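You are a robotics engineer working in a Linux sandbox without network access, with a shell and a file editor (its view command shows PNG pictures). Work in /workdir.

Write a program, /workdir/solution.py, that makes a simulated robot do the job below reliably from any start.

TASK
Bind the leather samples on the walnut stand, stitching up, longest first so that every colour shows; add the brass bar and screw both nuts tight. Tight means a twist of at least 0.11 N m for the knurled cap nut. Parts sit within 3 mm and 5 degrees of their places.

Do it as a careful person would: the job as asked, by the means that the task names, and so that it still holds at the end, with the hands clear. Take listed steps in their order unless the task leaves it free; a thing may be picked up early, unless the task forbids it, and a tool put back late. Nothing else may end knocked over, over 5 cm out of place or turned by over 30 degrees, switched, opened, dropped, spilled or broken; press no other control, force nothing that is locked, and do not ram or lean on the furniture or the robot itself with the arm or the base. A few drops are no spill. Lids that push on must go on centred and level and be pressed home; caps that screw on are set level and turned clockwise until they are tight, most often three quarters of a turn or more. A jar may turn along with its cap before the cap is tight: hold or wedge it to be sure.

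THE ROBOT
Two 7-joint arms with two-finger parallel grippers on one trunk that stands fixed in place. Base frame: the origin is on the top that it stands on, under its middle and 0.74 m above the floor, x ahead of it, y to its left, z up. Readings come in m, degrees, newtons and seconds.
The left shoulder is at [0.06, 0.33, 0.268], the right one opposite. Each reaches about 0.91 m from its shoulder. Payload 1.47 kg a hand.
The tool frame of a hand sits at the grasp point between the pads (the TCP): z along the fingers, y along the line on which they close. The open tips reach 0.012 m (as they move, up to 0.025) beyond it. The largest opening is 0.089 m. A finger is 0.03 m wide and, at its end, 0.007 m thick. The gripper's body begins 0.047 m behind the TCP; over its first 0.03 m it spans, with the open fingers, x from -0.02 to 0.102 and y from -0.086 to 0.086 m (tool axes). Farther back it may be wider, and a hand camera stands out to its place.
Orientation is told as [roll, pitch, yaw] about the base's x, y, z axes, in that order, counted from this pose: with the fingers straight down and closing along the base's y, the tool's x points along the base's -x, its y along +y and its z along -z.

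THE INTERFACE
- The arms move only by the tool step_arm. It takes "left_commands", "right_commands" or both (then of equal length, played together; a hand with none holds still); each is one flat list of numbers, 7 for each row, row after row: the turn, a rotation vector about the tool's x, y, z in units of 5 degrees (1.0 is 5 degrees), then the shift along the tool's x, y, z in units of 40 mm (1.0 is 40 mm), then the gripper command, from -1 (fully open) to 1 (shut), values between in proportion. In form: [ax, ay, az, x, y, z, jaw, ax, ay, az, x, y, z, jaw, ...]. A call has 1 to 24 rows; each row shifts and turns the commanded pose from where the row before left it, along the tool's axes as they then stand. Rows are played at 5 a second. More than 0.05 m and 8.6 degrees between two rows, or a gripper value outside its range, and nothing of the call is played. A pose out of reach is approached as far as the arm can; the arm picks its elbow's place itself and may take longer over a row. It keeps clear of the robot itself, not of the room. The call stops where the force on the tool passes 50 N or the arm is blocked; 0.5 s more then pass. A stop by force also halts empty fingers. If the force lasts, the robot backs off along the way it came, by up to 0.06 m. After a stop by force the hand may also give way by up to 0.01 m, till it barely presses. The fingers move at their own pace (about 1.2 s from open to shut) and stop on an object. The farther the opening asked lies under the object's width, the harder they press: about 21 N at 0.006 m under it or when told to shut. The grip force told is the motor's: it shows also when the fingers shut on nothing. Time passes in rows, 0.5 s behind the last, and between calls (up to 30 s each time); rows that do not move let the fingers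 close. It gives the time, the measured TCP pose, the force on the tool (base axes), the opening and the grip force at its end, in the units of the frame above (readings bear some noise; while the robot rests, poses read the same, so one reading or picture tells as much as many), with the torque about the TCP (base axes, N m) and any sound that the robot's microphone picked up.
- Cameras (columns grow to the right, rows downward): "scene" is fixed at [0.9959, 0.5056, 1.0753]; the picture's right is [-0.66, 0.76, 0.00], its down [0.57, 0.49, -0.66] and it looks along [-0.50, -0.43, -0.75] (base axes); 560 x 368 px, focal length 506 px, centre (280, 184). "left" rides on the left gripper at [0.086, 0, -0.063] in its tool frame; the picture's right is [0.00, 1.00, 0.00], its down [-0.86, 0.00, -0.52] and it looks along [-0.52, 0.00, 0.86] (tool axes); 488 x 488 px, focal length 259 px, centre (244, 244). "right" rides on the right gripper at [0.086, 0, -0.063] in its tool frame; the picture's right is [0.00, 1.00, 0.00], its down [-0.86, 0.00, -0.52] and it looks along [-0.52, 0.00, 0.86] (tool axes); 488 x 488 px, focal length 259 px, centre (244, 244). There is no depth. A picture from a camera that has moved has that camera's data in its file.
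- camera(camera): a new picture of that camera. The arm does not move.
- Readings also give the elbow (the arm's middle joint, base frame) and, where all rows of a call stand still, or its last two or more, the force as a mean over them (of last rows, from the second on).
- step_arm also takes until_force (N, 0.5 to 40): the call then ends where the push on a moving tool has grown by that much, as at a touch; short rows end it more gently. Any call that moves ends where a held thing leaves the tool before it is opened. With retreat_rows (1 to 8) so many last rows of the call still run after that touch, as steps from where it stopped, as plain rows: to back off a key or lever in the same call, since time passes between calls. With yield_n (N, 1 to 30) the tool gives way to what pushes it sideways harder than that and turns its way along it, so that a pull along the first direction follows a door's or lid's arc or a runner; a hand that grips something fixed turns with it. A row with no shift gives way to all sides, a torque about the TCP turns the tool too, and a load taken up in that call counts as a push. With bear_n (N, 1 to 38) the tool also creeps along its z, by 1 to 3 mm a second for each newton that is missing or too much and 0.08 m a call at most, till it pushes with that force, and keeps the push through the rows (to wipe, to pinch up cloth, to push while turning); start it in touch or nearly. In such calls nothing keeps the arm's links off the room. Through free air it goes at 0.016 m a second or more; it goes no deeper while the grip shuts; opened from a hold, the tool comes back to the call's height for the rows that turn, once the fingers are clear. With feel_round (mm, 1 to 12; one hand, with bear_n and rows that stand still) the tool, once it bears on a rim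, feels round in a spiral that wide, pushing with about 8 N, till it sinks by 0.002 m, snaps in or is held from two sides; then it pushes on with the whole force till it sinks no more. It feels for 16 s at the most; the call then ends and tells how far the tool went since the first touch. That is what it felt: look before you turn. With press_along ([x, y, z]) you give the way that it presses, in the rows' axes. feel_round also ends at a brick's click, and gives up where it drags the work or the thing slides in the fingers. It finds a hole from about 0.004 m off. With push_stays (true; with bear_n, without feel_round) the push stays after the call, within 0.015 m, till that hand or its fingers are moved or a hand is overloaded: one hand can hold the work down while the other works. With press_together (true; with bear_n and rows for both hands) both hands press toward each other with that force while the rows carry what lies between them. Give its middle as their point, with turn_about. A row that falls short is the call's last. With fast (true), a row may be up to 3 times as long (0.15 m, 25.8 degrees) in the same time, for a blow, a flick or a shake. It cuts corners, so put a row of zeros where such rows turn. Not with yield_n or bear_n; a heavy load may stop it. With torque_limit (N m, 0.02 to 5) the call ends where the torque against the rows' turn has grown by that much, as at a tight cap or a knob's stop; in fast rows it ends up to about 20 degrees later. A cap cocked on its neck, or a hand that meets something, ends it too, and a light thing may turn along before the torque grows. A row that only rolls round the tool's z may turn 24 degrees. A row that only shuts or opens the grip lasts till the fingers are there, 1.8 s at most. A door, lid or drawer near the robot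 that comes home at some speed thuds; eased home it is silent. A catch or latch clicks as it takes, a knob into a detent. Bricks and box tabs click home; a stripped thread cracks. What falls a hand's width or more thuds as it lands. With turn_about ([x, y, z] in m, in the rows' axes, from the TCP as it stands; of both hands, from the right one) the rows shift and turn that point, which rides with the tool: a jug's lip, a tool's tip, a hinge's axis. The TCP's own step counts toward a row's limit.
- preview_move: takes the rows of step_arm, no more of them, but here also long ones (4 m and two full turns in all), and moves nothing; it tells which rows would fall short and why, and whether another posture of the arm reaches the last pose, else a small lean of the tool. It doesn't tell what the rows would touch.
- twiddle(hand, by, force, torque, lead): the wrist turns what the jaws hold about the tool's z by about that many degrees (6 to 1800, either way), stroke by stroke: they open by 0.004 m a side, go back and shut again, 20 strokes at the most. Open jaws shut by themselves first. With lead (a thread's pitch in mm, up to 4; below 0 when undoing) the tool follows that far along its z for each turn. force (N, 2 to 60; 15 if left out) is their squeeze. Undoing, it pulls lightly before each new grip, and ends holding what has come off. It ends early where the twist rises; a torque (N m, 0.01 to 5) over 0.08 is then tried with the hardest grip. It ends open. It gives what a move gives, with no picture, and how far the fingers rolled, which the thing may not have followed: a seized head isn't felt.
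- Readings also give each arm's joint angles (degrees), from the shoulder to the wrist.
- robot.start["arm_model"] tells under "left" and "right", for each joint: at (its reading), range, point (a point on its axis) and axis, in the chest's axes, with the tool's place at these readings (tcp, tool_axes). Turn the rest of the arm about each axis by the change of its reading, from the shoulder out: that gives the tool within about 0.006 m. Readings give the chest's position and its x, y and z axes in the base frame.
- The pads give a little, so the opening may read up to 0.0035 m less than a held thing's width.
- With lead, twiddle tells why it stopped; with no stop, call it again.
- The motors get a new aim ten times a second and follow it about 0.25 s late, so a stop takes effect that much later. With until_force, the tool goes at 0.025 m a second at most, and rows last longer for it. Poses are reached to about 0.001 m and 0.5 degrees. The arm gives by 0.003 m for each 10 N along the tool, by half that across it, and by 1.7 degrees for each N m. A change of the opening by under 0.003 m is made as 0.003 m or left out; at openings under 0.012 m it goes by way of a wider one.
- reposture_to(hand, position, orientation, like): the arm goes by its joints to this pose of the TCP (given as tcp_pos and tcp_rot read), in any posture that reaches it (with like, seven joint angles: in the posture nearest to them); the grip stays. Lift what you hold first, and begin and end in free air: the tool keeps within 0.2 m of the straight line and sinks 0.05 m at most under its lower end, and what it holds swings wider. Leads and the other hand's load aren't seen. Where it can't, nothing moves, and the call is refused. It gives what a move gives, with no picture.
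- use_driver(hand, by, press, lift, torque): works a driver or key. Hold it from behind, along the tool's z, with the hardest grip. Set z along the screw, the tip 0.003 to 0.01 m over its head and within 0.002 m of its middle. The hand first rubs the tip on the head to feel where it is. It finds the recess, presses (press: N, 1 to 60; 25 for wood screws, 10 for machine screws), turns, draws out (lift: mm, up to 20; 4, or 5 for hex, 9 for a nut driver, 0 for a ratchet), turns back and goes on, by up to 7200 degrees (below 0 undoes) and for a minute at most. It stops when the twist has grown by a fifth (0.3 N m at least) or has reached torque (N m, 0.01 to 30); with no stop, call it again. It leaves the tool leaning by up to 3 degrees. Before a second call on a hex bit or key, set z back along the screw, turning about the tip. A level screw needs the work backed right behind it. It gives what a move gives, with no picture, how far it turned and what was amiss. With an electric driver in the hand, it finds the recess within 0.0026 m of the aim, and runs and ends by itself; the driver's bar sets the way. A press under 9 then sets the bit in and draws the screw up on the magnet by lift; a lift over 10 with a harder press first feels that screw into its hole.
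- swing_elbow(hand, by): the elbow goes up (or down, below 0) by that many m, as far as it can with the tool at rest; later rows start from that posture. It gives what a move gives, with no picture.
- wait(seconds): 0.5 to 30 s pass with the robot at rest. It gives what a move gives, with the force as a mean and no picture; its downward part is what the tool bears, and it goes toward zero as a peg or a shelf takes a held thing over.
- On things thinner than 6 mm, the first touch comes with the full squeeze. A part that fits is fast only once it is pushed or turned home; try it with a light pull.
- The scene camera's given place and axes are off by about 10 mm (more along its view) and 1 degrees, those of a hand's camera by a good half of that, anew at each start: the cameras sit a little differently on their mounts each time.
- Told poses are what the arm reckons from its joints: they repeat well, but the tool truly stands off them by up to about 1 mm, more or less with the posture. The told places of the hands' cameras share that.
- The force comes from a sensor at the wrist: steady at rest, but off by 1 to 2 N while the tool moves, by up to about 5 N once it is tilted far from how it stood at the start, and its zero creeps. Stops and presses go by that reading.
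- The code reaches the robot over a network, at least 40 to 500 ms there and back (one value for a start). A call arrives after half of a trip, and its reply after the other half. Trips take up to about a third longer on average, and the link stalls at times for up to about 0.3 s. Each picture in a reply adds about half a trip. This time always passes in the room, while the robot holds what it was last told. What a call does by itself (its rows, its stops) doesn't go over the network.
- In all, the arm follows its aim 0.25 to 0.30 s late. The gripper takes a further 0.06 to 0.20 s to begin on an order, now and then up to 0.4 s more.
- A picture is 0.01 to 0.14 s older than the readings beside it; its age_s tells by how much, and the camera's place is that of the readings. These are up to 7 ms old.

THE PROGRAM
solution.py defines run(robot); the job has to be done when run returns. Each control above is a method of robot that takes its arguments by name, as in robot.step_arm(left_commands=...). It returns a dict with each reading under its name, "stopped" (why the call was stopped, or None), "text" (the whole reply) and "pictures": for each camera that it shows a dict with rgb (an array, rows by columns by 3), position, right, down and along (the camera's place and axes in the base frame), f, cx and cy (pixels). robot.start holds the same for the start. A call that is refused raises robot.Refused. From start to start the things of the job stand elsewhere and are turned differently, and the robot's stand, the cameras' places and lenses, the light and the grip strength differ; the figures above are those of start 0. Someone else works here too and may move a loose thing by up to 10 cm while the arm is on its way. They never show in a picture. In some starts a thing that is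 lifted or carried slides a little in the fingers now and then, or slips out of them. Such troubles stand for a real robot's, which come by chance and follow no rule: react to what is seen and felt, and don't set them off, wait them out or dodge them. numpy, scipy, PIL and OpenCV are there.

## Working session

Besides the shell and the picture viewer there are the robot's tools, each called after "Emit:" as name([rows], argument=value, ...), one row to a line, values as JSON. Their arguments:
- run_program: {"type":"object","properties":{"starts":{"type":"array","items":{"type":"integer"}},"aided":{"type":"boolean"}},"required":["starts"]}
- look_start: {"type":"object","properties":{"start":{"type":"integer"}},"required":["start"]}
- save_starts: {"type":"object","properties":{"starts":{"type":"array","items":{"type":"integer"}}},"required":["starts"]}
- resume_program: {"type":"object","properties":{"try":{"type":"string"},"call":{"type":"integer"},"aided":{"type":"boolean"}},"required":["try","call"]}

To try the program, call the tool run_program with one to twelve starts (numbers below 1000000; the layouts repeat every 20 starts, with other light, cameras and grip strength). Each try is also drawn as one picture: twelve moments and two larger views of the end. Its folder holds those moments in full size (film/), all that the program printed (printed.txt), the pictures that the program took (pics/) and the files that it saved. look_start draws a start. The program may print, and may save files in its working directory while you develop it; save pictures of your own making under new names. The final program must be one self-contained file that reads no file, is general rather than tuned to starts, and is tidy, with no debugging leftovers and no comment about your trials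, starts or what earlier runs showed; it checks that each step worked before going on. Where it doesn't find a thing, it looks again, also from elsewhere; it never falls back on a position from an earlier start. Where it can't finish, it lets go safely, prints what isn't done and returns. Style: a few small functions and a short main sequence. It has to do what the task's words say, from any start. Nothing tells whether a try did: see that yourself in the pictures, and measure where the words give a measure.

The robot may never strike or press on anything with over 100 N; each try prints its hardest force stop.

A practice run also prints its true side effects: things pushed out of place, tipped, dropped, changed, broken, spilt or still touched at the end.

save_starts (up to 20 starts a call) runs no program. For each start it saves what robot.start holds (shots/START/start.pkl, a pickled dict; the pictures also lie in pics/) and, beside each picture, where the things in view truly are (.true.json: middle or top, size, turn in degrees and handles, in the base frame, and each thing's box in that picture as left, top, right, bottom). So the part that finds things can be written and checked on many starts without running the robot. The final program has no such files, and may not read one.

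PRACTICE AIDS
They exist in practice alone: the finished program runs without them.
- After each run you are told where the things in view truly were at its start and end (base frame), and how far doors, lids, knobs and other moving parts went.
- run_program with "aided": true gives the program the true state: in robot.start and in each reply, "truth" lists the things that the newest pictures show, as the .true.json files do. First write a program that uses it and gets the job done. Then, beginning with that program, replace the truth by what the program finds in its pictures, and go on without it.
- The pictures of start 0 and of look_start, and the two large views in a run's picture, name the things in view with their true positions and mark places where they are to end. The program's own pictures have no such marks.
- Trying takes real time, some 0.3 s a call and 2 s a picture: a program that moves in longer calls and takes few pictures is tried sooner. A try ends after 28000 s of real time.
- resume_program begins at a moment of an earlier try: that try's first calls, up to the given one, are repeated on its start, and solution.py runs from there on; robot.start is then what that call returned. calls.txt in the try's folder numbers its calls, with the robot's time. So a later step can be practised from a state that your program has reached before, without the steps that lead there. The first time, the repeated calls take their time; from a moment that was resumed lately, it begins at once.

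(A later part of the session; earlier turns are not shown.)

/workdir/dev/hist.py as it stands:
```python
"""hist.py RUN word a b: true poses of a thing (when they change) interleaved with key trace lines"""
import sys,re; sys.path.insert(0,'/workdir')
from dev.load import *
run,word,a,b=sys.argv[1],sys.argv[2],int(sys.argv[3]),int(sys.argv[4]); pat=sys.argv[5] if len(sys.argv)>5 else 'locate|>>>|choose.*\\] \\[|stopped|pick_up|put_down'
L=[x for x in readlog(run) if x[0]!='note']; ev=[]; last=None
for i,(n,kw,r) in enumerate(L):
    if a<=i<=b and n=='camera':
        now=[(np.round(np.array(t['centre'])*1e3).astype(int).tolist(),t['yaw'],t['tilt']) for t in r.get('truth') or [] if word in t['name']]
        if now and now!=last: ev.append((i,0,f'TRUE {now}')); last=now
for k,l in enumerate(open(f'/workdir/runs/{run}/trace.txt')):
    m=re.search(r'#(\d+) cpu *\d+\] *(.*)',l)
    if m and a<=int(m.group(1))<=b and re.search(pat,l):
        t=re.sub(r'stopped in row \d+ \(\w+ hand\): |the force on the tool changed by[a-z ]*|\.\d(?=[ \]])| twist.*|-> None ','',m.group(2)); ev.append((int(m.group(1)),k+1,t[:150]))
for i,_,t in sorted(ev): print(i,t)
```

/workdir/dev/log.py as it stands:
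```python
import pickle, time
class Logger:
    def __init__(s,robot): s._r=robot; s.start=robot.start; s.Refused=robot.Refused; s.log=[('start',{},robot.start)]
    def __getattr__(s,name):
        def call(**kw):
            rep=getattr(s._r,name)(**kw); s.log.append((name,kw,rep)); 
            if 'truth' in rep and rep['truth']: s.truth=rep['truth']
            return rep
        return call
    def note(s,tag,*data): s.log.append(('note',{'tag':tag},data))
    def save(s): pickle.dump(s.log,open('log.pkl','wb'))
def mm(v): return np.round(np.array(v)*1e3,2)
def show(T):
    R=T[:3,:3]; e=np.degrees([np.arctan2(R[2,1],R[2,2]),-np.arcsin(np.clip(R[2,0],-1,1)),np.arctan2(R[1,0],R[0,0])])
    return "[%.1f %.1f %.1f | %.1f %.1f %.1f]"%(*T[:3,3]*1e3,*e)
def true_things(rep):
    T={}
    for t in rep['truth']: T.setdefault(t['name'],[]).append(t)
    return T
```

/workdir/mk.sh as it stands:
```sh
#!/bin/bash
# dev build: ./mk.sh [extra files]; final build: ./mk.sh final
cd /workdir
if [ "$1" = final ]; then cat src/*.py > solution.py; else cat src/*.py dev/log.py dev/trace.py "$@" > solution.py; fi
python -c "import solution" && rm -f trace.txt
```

Emit:
run_program(starts=[7,27,47,87,107,67], aided=true)

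```text
start 7: the program ran to its end; ended at 227 s after 121 calls; force stops 0; side effects: none; picture: runs/052_start7/film.png
truly, at the start (base frame, m): walnut sample stand middle [0.232, 0.069, 0.044], turned 90.0 degrees; black leather sample middle [0.228, 0.245, 0.019], turned 90.0 degrees; red leather sample middle [0.182, -0.034, 0.019], turned 91.0 degrees; blue leather sample middle [0.18, -0.198, 0.019], turned 91.0 degrees; brown leather sample middle [0.212, 0.163, 0.019], turned 90.0 degrees; green leather sample middle [0.167, -0.117, 0.019], turned 91.0 degrees; orange leather sample middle [0.332, -0.113, 0.019], turned 91.0 degrees; grey leather sample middle [0.375, 0.163, 0.019], turned 90.0 degrees; yellow leather sample middle [0.343, -0.195, 0.019], turned 91.0 degrees; pink leather sample middle [0.343, -0.031, 0.019], turned 91.0 degrees; cream leather sample middle [0.388, 0.245, 0.019], turned 90.0 degrees; brass binding bar middle [0.072, 0.149, 0.004], turned -122.0 degrees; knurled cap nut middle [0.269, 0.296, 0.015], turned 75.0 degrees; knurled cap nut middle [0.183, 0.37, 0.011], turned 99.0 degrees; short divider middle [0.391, -0.328, 0.025], turned -180.0 degrees; red dauber middle [0.281, -0.33, 0.058], turned 90.0 degrees
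truly, at the end (base frame, m): walnut sample stand middle [0.232, 0.069, 0.044], turned 90.0 degrees; black leather sample middle [0.228, 0.245, 0.019], turned 90.0 degrees; red leather sample middle [0.182, -0.034, 0.019], turned 91.0 degrees; blue leather sample middle [0.18, -0.198, 0.019], turned 91.0 degrees; brown leather sample middle [0.212, 0.163, 0.019], turned 90.0 degrees; green leather sample middle [0.167, -0.117, 0.019], turned 91.0 degrees; orange leather sample middle [0.332, -0.113, 0.019], turned 91.0 degrees; grey leather sample middle [0.375, 0.163, 0.019], turned 90.0 degrees; yellow leather sample middle [0.343, -0.195, 0.019], turned 91.0 degrees; pink leather sample middle [0.343, -0.031, 0.019], turned 91.0 degrees; cream leather sample middle [0.388, 0.245, 0.019], turned 90.0 degrees; brass binding bar middle [0.072, 0.149, 0.004], turned -122.0 degrees; knurled cap nut middle [0.269, 0.296, 0.015], turned 75.0 degrees; knurled cap nut middle [0.355, 0.315, 0.015], turned 36.0 degrees; long divider middle [0.416, -0.62, 0.025], turned 90.0 degrees; long divider stand middle [0.416, -0.62, 0.009], turned 90.0 degrees
put down

start 27: the program ran to its end; ended at 221 s after 125 calls; force stops 0; side effects: none; picture: runs/052_start27/film.png
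truly, at the start (base frame, m): walnut sample stand middle [0.232, 0.069, 0.044], turned 90.0 degrees; black leather sample middle [0.228, 0.245, 0.019], turned 90.0 degrees; red leather sample middle [0.182, -0.034, 0.019], turned 91.0 degrees; blue leather sample middle [0.18, -0.198, 0.019], turned 91.0 degrees; brown leather sample middle [0.212, 0.163, 0.019], turned 90.0 degrees; green leather sample middle [0.167, -0.117, 0.019], turned 91.0 degrees; orange leather sample middle [0.332, -0.113, 0.019], turned 91.0 degrees; grey leather sample middle [0.375, 0.163, 0.019], turned 90.0 degrees; yellow leather sample middle [0.343, -0.195, 0.019], turned 91.0 degrees; pink leather sample middle [0.343, -0.031, 0.019], turned 91.0 degrees; cream leather sample middle [0.388, 0.245, 0.019], turned 90.0 degrees; brass binding bar middle [0.072, 0.149, 0.004], turned -122.0 degrees; knurled cap nut middle [0.269, 0.296, 0.015], turned 75.0 degrees; knurled cap nut middle [0.183, 0.37, 0.011], turned 99.0 degrees; sample board middle [0.296, 0.245, 0.008], turned 90.0 degrees; short divider middle [0.391, -0.328, 0.025], turned -180.0 degrees
truly, at the end (base frame, m): walnut sample stand middle [0.232, 0.069, 0.044], turned 90.0 degrees; black leather sample middle [0.228, 0.245, 0.019], turned 90.0 degrees; red leather sample middle [0.182, -0.034, 0.019], turned 91.0 degrees; blue leather sample middle [0.18, -0.198, 0.019], turned 91.0 degrees; brown leather sample middle [0.212, 0.163, 0.019], turned 90.0 degrees; green leather sample middle [0.167, -0.117, 0.019], turned 91.0 degrees; orange leather sample middle [0.332, -0.113, 0.019], turned 91.0 degrees; grey leather sample middle [0.375, 0.163, 0.019], turned 90.0 degrees; yellow leather sample middle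 [0.343, -0.195, 0.019], turned 91.0 degrees; pink leather sample middle [0.343, -0.031, 0.019], turned 91.0 degrees; cream leather sample middle [0.389, 0.245, 0.019], turned 90.0 degrees; brass binding bar middle [0.072, 0.149, 0.004], turned -122.0 degrees; knurled cap nut middle [0.269, 0.296, 0.015], turned 75.0 degrees; knurled cap nut middle [0.357, 0.315, 0.015], turned 97.0 degrees; long divider middle [0.416, -0.62, 0.025], turned 90.0 degrees; letter n type middle [0.287, 0.577, 0.02], turned 90.0 degrees
put down

start 47: the program ran to its end; ended at 237 s after 126 calls; force stops 0; side effects: none; picture: runs/052_start47/film.png
truly, at the start (base frame, m): walnut sample stand middle [0.232, 0.069, 0.044], turned 90.0 degrees; black leather sample middle [0.228, 0.245, 0.019], turned 90.0 degrees; red leather sample middle [0.182, -0.034, 0.019], turned 91.0 degrees; blue leather sample middle [0.18, -0.198, 0.019], turned 91.0 degrees; brown leather sample middle [0.212, 0.163, 0.019], turned 90.0 degrees; green leather sample middle [0.167, -0.117, 0.019], turned 91.0 degrees; orange leather sample middle [0.332, -0.113, 0.019], turned 91.0 degrees; grey leather sample middle [0.375, 0.163, 0.019], turned 90.0 degrees; yellow leather sample middle [0.343, -0.195, 0.019], turned 91.0 degrees; pink leather sample middle [0.343, -0.031, 0.019], turned 91.0 degrees; cream leather sample middle [0.388, 0.245, 0.019], turned 90.0 degrees; brass binding bar middle [0.072, 0.149, 0.004], turned -122.0 degrees; knurled cap nut middle [0.269, 0.296, 0.015], turned 75.0 degrees; knurled cap nut middle [0.183, 0.37, 0.011], turned 99.0 degrees; short divider middle [0.391, -0.328, 0.025], turned -180.0 degrees; short divider middle [0.391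, -0.37, 0.025], turned -180.0 degrees
truly, at the end (base frame, m): walnut sample stand middle [0.232, 0.069, 0.044], turned 90.0 degrees; black leather sample middle [0.228, 0.245, 0.019], turned 90.0 degrees; red leather sample middle [0.182, -0.034, 0.019], turned 91.0 degrees; blue leather sample middle [0.18, -0.198, 0.019], turned 91.0 degrees; brown leather sample middle [0.212, 0.163, 0.019], turned 90.0 degrees; green leather sample middle [0.167, -0.117, 0.019], turned 91.0 degrees; orange leather sample middle [0.332, -0.113, 0.019], turned 91.0 degrees; grey leather sample middle [0.375, 0.163, 0.019], turned 90.0 degrees; yellow leather sample middle [0.343, -0.195, 0.019], turned 91.0 degrees; pink leather sample middle [0.343, -0.031, 0.019], turned 91.0 degrees; cream leather sample middle [0.389, 0.245, 0.019], turned 90.0 degrees; brass binding bar middle [0.072, 0.149, 0.004], turned -122.0 degrees; knurled cap nut middle [0.269, 0.296, 0.015], turned 75.0 degrees; knurled cap nut middle [0.356, 0.317, 0.015], turned 37.0 degrees; long divider middle [0.416, -0.62, 0.025], turned 90.0 degrees; letter n type middle [0.287, 0.577, 0.02], turned 90.0 degrees
put down

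start 87: the program ran to its end; ended at 264 s after 124 calls; force stops 0; side effects: none; picture: runs/052_start87/film.png
truly, at the start (base frame, m): walnut sample stand middle [0.232, 0.069, 0.044], turned 90.0 degrees; black leather sample middle [0.228, 0.245, 0.019], turned 90.0 degrees; red leather sample middle [0.182, -0.034, 0.019], turned 91.0 degrees; blue leather sample middle [0.18, -0.198, 0.019], turned 91.0 degrees; brown leather sample middle [0.212, 0.163, 0.019], turned 90.0 degrees; green leather sample middle [0.167, -0.117, 0.019], turned 91.0 degrees; orange leather sample middle [0.332, -0.113, 0.019], turned 91.0 degrees; grey leather sample middle [0.375, 0.163, 0.019], turned 90.0 degrees; yellow leather sample middle [0.343, -0.195, 0.019], turned 91.0 degrees; pink leather sample middle [0.343, -0.031, 0.019], turned 91.0 degrees; cream leather sample middle [0.388, 0.245, 0.019], turned 90.0 degrees; brass binding bar middle [0.072, 0.149, 0.004], turned -122.0 degrees; knurled cap nut middle [0.269, 0.296, 0.015], turned 75.0 degrees; knurled cap nut middle [0.183, 0.37, 0.011], turned 99.0 degrees; short divider middle [0.391, -0.328, 0.025], turned -180.0 degrees; short divider middle [0.391, -0.37, 0.025], turned -180.0 degrees
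truly, at the end (base frame, m): walnut sample stand middle [0.232, 0.069, 0.044], turned 90.0 degrees; black leather sample middle [0.228, 0.245, 0.019], turned 90.0 degrees; red leather sample middle [0.182, -0.034, 0.019], turned 91.0 degrees; blue leather sample middle [0.18, -0.198, 0.019], turned 91.0 degrees; brown leather sample middle [0.212, 0.163, 0.019], turned 90.0 degrees; green leather sample middle [0.167, -0.117, 0.019], turned 91.0 degrees; orange leather sample middle [0.332, -0.113, 0.019], turned 91.0 degrees; grey leather sample middle [0.375, 0.163, 0.019], turned 90.0 degrees; yellow leather sample middle [0.343, -0.195, 0.019], turned 91.0 degrees; pink leather sample middle [0.343, -0.031, 0.019], turned 91.0 degrees; cream leather sample middle [0.389, 0.245, 0.019], turned 90.0 degrees; brass binding bar middle [0.072, 0.149, 0.004], turned -122.0 degrees; knurled cap nut middle [0.269, 0.296, 0.015], turned 75.0 degrees; knurled cap nut middle [0.356, 0.316, 0.015], turned 36.0 degrees; long divider middle [0.416, -0.62, 0.025], turned 90.0 degrees; letter n type middle [0.287, 0.577, 0.02], turned 90.0 degrees
put down

start 107: the program ran to its end; ended at 235 s after 131 calls; force stops 0; side effects: none; picture: runs/052_start107/film.png
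truly, at the start (base frame, m): walnut sample stand middle [0.232, 0.069, 0.044], turned 90.0 degrees; black leather sample middle [0.228, 0.245, 0.019], turned 90.0 degrees; red leather sample middle [0.182, -0.034, 0.019], turned 91.0 degrees; blue leather sample middle [0.18, -0.198, 0.019], turned 91.0 degrees; brown leather sample middle [0.212, 0.163, 0.019], turned 90.0 degrees; green leather sample middle [0.167, -0.117, 0.019], turned 91.0 degrees; orange leather sample middle [0.332, -0.113, 0.019], turned 91.0 degrees; grey leather sample middle [0.375, 0.163, 0.019], turned 90.0 degrees; yellow leather sample middle [0.343, -0.195, 0.019], turned 91.0 degrees; pink leather sample middle [0.343, -0.031, 0.019], turned 91.0 degrees; cream leather sample middle [0.388, 0.245, 0.019], turned 90.0 degrees; brass binding bar middle [0.072, 0.149, 0.004], turned -122.0 degrees; knurled cap nut middle [0.269, 0.296, 0.015], turned 75.0 degrees; knurled cap nut middle [0.183, 0.37, 0.011], turned 99.0 degrees; short divider middle [0.391, -0.328, 0.025], turned -180.0 degrees; red dauber middle [0.281, -0.33, 0.058], turned 90.0 degrees
truly, at the end (base frame, m): walnut sample stand middle [0.232, 0.069, 0.044], turned 90.0 degrees; black leather sample middle [0.228, 0.245, 0.019], turned 90.0 degrees; red leather sample middle [0.182, -0.034, 0.019], turned 91.0 degrees; blue leather sample middle [0.18, -0.198, 0.019], turned 91.0 degrees; brown leather sample middle [0.212, 0.163, 0.019], turned 90.0 degrees; green leather sample middle [0.167, -0.117, 0.019], turned 91.0 degrees; orange leather sample middle [0.332, -0.113, 0.019], turned 91.0 degrees; grey leather sample middle [0.375, 0.163, 0.019], turned 90.0 degrees; yellow leather sample middle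 [0.343, -0.195, 0.019], turned 91.0 degrees; pink leather sample middle [0.343, -0.031, 0.019], turned 91.0 degrees; cream leather sample middle [0.389, 0.245, 0.019], turned 90.0 degrees; brass binding bar middle [0.072, 0.149, 0.004], turned -122.0 degrees; knurled cap nut middle [0.269, 0.296, 0.015], turned 75.0 degrees; knurled cap nut middle [0.354, 0.317, 0.015], turned 35.0 degrees; long divider middle [0.416, -0.62, 0.025], turned 90.0 degrees; letter n type middle [0.287, 0.577, 0.02], turned 90.0 degrees
put down

start 67: the program ran to its end; ended at 403 s after 202 calls; force stops 0; side effects: none; picture: runs/052_start67/film.png
truly, at the start (base frame, m): walnut sample stand middle [0.232, 0.069, 0.044], turned 90.0 degrees; black leather sample middle [0.228, 0.245, 0.019], turned 90.0 degrees; red leather sample middle [0.182, -0.034, 0.019], turned 91.0 degrees; blue leather sample middle [0.18, -0.198, 0.019], turned 91.0 degrees; brown leather sample middle [0.212, 0.163, 0.019], turned 90.0 degrees; green leather sample middle [0.167, -0.117, 0.019], turned 91.0 degrees; orange leather sample middle [0.332, -0.113, 0.019], turned 91.0 degrees; grey leather sample middle [0.375, 0.163, 0.019], turned 90.0 degrees; yellow leather sample middle [0.343, -0.195, 0.019], turned 91.0 degrees; pink leather sample middle [0.343, -0.031, 0.019], turned 91.0 degrees; cream leather sample middle [0.388, 0.245, 0.019], turned 90.0 degrees; brass binding bar middle [0.072, 0.149, 0.004], turned -122.0 degrees; knurled cap nut middle [0.269, 0.296, 0.015], turned 75.0 degrees; knurled cap nut middle [0.183, 0.37, 0.011], turned 99.0 degrees; short divider middle [0.391, -0.328, 0.025], turned -180.0 degrees; red dauber middle [0.281, -0.33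, 0.058], turned 90.0 degrees
truly, at the end (base frame, m): walnut sample stand middle [0.232, 0.069, 0.044], turned 90.0 degrees; black leather sample middle [0.228, 0.245, 0.019], turned 90.0 degrees; red leather sample middle [0.182, -0.034, 0.019], turned 91.0 degrees; blue leather sample middle [0.18, -0.198, 0.019], turned 91.0 degrees; brown leather sample middle [0.212, 0.163, 0.019], turned 90.0 degrees; green leather sample middle [0.167, -0.117, 0.019], turned 91.0 degrees; orange leather sample middle [0.332, -0.113, 0.019], turned 91.0 degrees; grey leather sample middle [0.375, 0.163, 0.019], turned 90.0 degrees; yellow leather sample middle [0.343, -0.195, 0.019], turned 91.0 degrees; pink leather sample middle [0.343, -0.031, 0.019], turned 91.0 degrees; cream leather sample middle [0.389, 0.245, 0.019], turned 90.0 degrees; brass binding bar middle [0.072, 0.149, 0.004], turned -122.0 degrees; knurled cap nut middle [0.355, 0.317, 0.015], turned 75.0 degrees; knurled cap nut middle [0.222, 0.39, 0.007], turned -61.0 degrees; long divider middle [0.416, -0.62, 0.025], turned 90.0 degrees; long divider stand middle [0.416, -0.62, 0.009], turned 90.0 degrees
Trouble: the second nut slipped out of the fingers.
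put down
```

```bash
cd /workdir; for s in 7 27 47 87 107 67; do echo == $s; grep -E "choose.*-> (left|right) [0-9]|locate ->|squeeze|follow ->|Trouble|clasp" runs/052_start$s/trace.txt | grep -A8 "locate ->" | head -14 | cut -c1-170; done; python dev/hist.py 052_start67 nut 95 125 2>&1 | head -60
```

```text
== 7
[ 151.9 #86 cpu   67]   locate -> None the second nut @[183.8 366.3 4.2 | 0.0 30.0 90.0]
[ 175.1 #97 cpu   81]   choose 115 -> left 2.81 [185.6 379.8 27.7 | -180.0 -30.0 -100.0]
[ 203.9 #110 cpu   85]   choose 231 -> left 1.70 [355.2 314.1 37.3 | 175.0 -0.2 -158.9]
== 27
[ 147.0 #88 cpu   66]   locate -> None the second nut @[181.4 366.1 3.7 | 0.0 30.0 90.0]
[ 170.0 #100 cpu   82]   choose 116 -> left 2.95 [183.2 379.5 27.3 | -180.0 -30.0 -100.0]
[ 199.3 #113 cpu   86]   choose 233 -> left 1.70 [358.2 313.9 38.0 | 175.0 -0.5 -98.9]
== 47
[ 157.9 #88 cpu   65]   locate -> None the second nut @[183.0 366.9 5.7 | 0.0 30.0 90.0]
[ 182.3 #101 cpu   79]   choose 145 -> left 2.35 [184.8 380.3 29.3 | -180.0 -30.0 -100.0]
[ 212.2 #114 cpu   83]   choose 160 -> left 1.70 [355.7 315.2 36.2 | 175.0 -0.5 -159.1]
== 87
[ 175.6 #87 cpu   62]   locate -> None the second nut @[183.2 366.7 5.8 | 0.0 30.0 90.0]
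[ 203.2 #100 cpu   80]   choose 163 -> left 2.34 [184.9 380.1 29.3 | -180.0 -30.0 -100.0]
[ 238.4 #113 cpu   84]   choose 165 -> left 1.70 [355.7 314.3 36.8 | 174.8 -0.6 -158.6]
== 107
[ 151.8 #87 cpu   72]   locate -> None the second nut @[182.0 366.3 4.9 | 0.0 30.0 90.0]
[ 175.7 #101 cpu   90]   choose 138 -> left 2.61 [183.8 379.8 28.4 | -180.0 -30.0 -100.0]
[ 213.2 #120 cpu   93]   choose 226 -> left 1.71 [355.1 314.9 37.3 | 174.8 -0.2 -158.4]
== 67
[ 171.3 #86 cpu   66]   locate -> None the second nut @[182.6 366.0 4.8 | 0.0 30.0 90.0]
[ 198.8 #99 cpu   85]   choose 143 -> left 2.64 [184.4 379.4 28.3 | -180.0 -30.0 -100.0]
[ 240.7 #118 cpu   89]   choose 221 -> left 1.69 [354.5 313.4 37.3 | 175.2 -0.4 -158.7]
[ 246.8 #120 cpu   89] >>> Trouble: the second nut slipped out of the fingers.
[ 327.3 #166 cpu   93]   choose 176 -> right 1.32 [298.2 313.6 46.1 | 180.0 0.0 -150.0]
[ 343.6 #173 cpu   94]   choose 105 -> right 1.32 [250.9 266.3 46.1 | 180.0 0.0 60.0]
[ 353.9 #178 cpu   95]   locate -> None the second nut @[268.9 295.3 8.5 | 0.0 -0.0 0.0]
[ 353.9 #179 cpu   97]   choose 113 -> right 0.00 [268.9 295.3 35.7 | 180.0 0.0 90.0]
[ 372.9 #189 cpu  100]   choose 161 -> right 1.59 [355.0 315.4 35.4 | 180.0 -0.3 89.9]
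113 TRUE [([232, 69, 44], 90.0, 0), ([269, 296, 15], 75.0, 0), ([183, 370, 11], 99.0, 33)]
117 pick_up -> True the second nut
117 put_down .
120 stopped left the held thing left the tool; the comman [263 363 59 | -179 -29 -100] goal [354 313 59 | 175 -0 -158]
120 >>> Trouble: the second nut slipped out of the fingers.
```

```bash
cd /workdir; sed -n '/#99 /,/#135 /p' runs/052_start67/trace.txt | cut -c1-200 | head -50; grep spot runs/052_start67/trace.txt | cut -c1-150; sed -n 100,121p runs/052_start67/calls.txt | cut -c1-160
```

```text
[ 198.8 #99 cpu   85]   choose 143 -> left 2.64 [184.4 379.4 28.3 | -180.0 -30.0 -100.0]
[ 220.8 #102 cpu   85]     use swing_elbow {'by': 0.1} -> None None [254.3 367.6 65.2 | -179.7 -29.9 -100.1] 29.1
[ 223.4 #104 cpu   85]     use swing_elbow {'by': 0.1} -> None None [240.2 371.9 66.3 | 179.7 -30.1 -99.8] 29.1
[ 226.8 #107 cpu   85]     use swing_elbow {'by': 0.1} -> None None [211.6 377.5 65.6 | -179.7 -30.0 -100.2] 29.1
[ 229.3 #109 cpu   85]     use swing_elbow {'by': 0.1} -> None None [197.9 379.1 65.5 | 179.8 -30.0 -99.8] 29.1
[ 232.7 #113 cpu   85]     picture 17 left [184.8 379.7 58.8 | 179.7 -30.0 -99.9]
[ 232.7 #113 cpu   86]   fit_nut -> ([182.5 366.1 4.9 | 0.0 30.0 90.0], 0.513)
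[ 232.7 #113 cpu   86]   fit_nut -> ([182.3 366.1 4.8 | 0.0 30.0 90.0], 0.529)
[ 240.7 #117 cpu   86]   pick_up -> True the second nut
[ 240.7 #117 cpu   86] put_down .
[ 240.7 #118 cpu   89]   choose 221 -> left 1.69 [354.5 313.4 37.3 | 175.2 -0.4 -158.7]
[ 246.8 #120 cpu   89]     stopped left stopped in row 7 (left hand): the held thing left the tool; the comman [263.3 363.7 59.3 | -179.9 -29.9 -100.2] goal [354.5 313.4 59.6 | 175.2 -0.4 -158.7] twis
[ 246.8 #120 cpu   89] >>> Trouble: the second nut slipped out of the fingers.
[ 246.8 #120 cpu   89] let_go .
[ 250.5 #123 cpu   89] park .
[ 257.6 #126 cpu   89] survey .
[ 270.1 #132 cpu   89]     picture 18 left [357.4 34.0 189.9 | 179.9 -24.9 -169.4]
[ 275.2 #136 cpu   89]     picture 19 left [327.3 134.1 189.6 | -179.7 -50.0 -170.3]
[ 280.2 #140 cpu   89]     picture 20 left [357.2 194.6 190.3 | 179.9 -25.1 -170.0]
[ 286.6 #144 cpu   89]     picture 21 left [426.7 334.6 190.0 | 179.9 -25.1 -170.0]
[ 292.4 #148 cpu   89]     picture 22 left [477.6 194.6 189.9 | 179.9 -25.1 -170.0]
[ 298.9 #152 cpu   89]     picture 23 left [468.0 -85.7 189.6 | 179.8 -25.0 -169.9]
[ 304.1 #156 cpu   89]     picture 24 left [338.5 -145.5 189.4 | 179.8 -25.0 -169.8]
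[ 308.9 #160 cpu   89]     picture 25 left [277.4 -135.7 189.2 | -180.0 -28.0 -170.0]
[ 308.9 #160 cpu   90]   refit -> ([167.5 69.3 0.5 | 0.0 0.0 0.1], 0.772)
[ 308.9 #160 cpu   90]   track -> ([167.5 69.3 0.5 | 0.0 0.0 0.1], 0.772)
[ 308.9 #160 cpu   90]   refit -> ([295.1 245.6 -0.8 | -0.0 -0.0 0.1], 0.673)
[ 308.9 #160 cpu   90]   track -> ([295.1 245.6 -0.8 | -0.0 -0.0 0.1], 0.673)
[ 308.9 #160 cpu   90]   refit -> ([256.7 -113.6 -0.8 | 0.0 -0.0 1.2], 0.708)
[ 308.9 #160 cpu   90]   track -> ([256.7 -113.6 -0.8 | 0.0 -0.0 1.2], 0.708)
[ 308.9 #160 cpu   90]   refit -> ([165.5 245.5 20.8 | 0.0 -0.0 0.0], 0.808)
[ 308.9 #160 cpu   90]   refit -> ([125.7 -34.4 20.9 | -0.0 -0.0 1.3], 0.834)
[ 308.9 #160 cpu   91]   refit -> ([129.4 -198.1 20.7 | 0.0 -0.0 1.5], 0.833)
[ 308.9 #160 cpu   91]   refit -> ([165.6 163.7 21.1 | -0.0 -0.0 0.1], 0.833)
[ 308.9 #160 cpu   91]   refit -> ([127.5 -116.3 20.7 | 0.0 -0.0 1.2], 0.856)
[ 308.9 #160 cpu   91]   refit -> ([297.1 -112.7 20.9 | 0.0 -0.0 1.2], 0.805)
[ 308.9 #160 cpu   91]   refit -> ([345.6 163.6 21.0 | 0.0 -0.0 0.1], 0.874)
[ 308.9 #160 cpu   91]   refit -> ([318.8 -194.2 20.7 | -0.0 -0.0 1.3], 0.820)
[ 308.9 #160 cpu   92]   refit -> ([325.1 -30.0 21.2 | 0.0 -0.0 1.4], 0.835)
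[ 308.9 #160 cpu   92]   refit -> ([375.4 245.5 21.5 | -0.0 -0.0 0.1], 0.843)
[ 308.9 #160 cpu   92]     sample 1 @[165.5 245.5 20.8 | 0.0 -0.0 0.0]
[ 308.9 #160 cpu   92]     sample 2 @[125.7 -34.4 20.9 | -0.0 -0.0 1.3]
[ 308.9 #160 cpu   92]     sample 3 @[129.4 -198.1 20.7 | 0.0 -0.0 1.5]
[ 308.9 #160 cpu   92]     sample 4 @[165.6 163.7 21.1 | -0.0 -0.0 0.1]
[ 308.9 #160 cpu   92]     sample 5 @[127.5 -116.3 20.7 | 0.0 -0.0 1.2]
[ 308.9 #160 cpu   92]     sample 6 @[297.1 -112.7 20.9 | 0.0 -0.0 1.2]
[ 308.9 #160 cpu   92]     sample 7 @[345.6 163.6 21.0 | 0.0 -0.0 0.1]
[ 308.9 #160 cpu   92]     sample 8 @[318.8 -194.2 20.7 | -0.0 -0.0 1.3]
[ 308.9 #160 cpu   92]     sample 9 @[325.1 -30.0 21.2 | 0.0 -0.0 1.4]
[ 308.9 #160 cpu   92]     sample 10 @[375.4 245.5 21.5 | -0.0 -0.0 0.1]
[ 125.7 #75 cpu   64]     spot box [267.6 295.9 14.0 | 0.0 -0.0 145.4][9.85 8.03 9.  ]
[ 125.7 #75 cpu   64]     spot box [179.1 369.5 6.0 | 0.0 -0.0 10.8][10.96  9.38  9.  ]
[ 125.7 #75 cpu   64]     spot box [73.3 149.5 6.0 | 0.0 -0.0 58.3][26.37 11.74  9.  ]
[ 308.9 #160 cpu   92]     spot box [268.2 296.3 14.0 | 0.0 -0.0 9.6][9.89 7.88 9.  ]
[ 308.9 #160 cpu   92]     spot box [219.1 390.8 6.0 | 0.0 -0.0 11.2][9.54 8.05 9.  ]
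[ 308.9 #160 cpu   92]     spot box [73.4 149.4 6.0 | 0.0 -0.0 58.5][25.73 11.78  9.  ]
100 214.1 s step_arm
101 219.4 s step_arm
102 220.8 s swing_elbow
103 221.9 s step_arm
104 223.4 s swing_elbow
105 224.5 s step_arm
106 225.6 s step_arm
107 226.8 s swing_elbow
108 227.8 s step_arm
109 229.3 s swing_elbow
110 230.3 s step_arm
111 231.4 s step_arm
112 232.7 s wait
113 233.1 s camera
114 235.6 s step_arm
115 237.6 s step_arm
116 239.3 s step_arm
117 240.7 s step_arm
118 243.4 s preview_move
119 244.5 s step_arm
120 246.8 s step_arm
121 248.1 s wait
```

```bash
cd /workdir; ./mk.sh && echo built
```

```text
built
```

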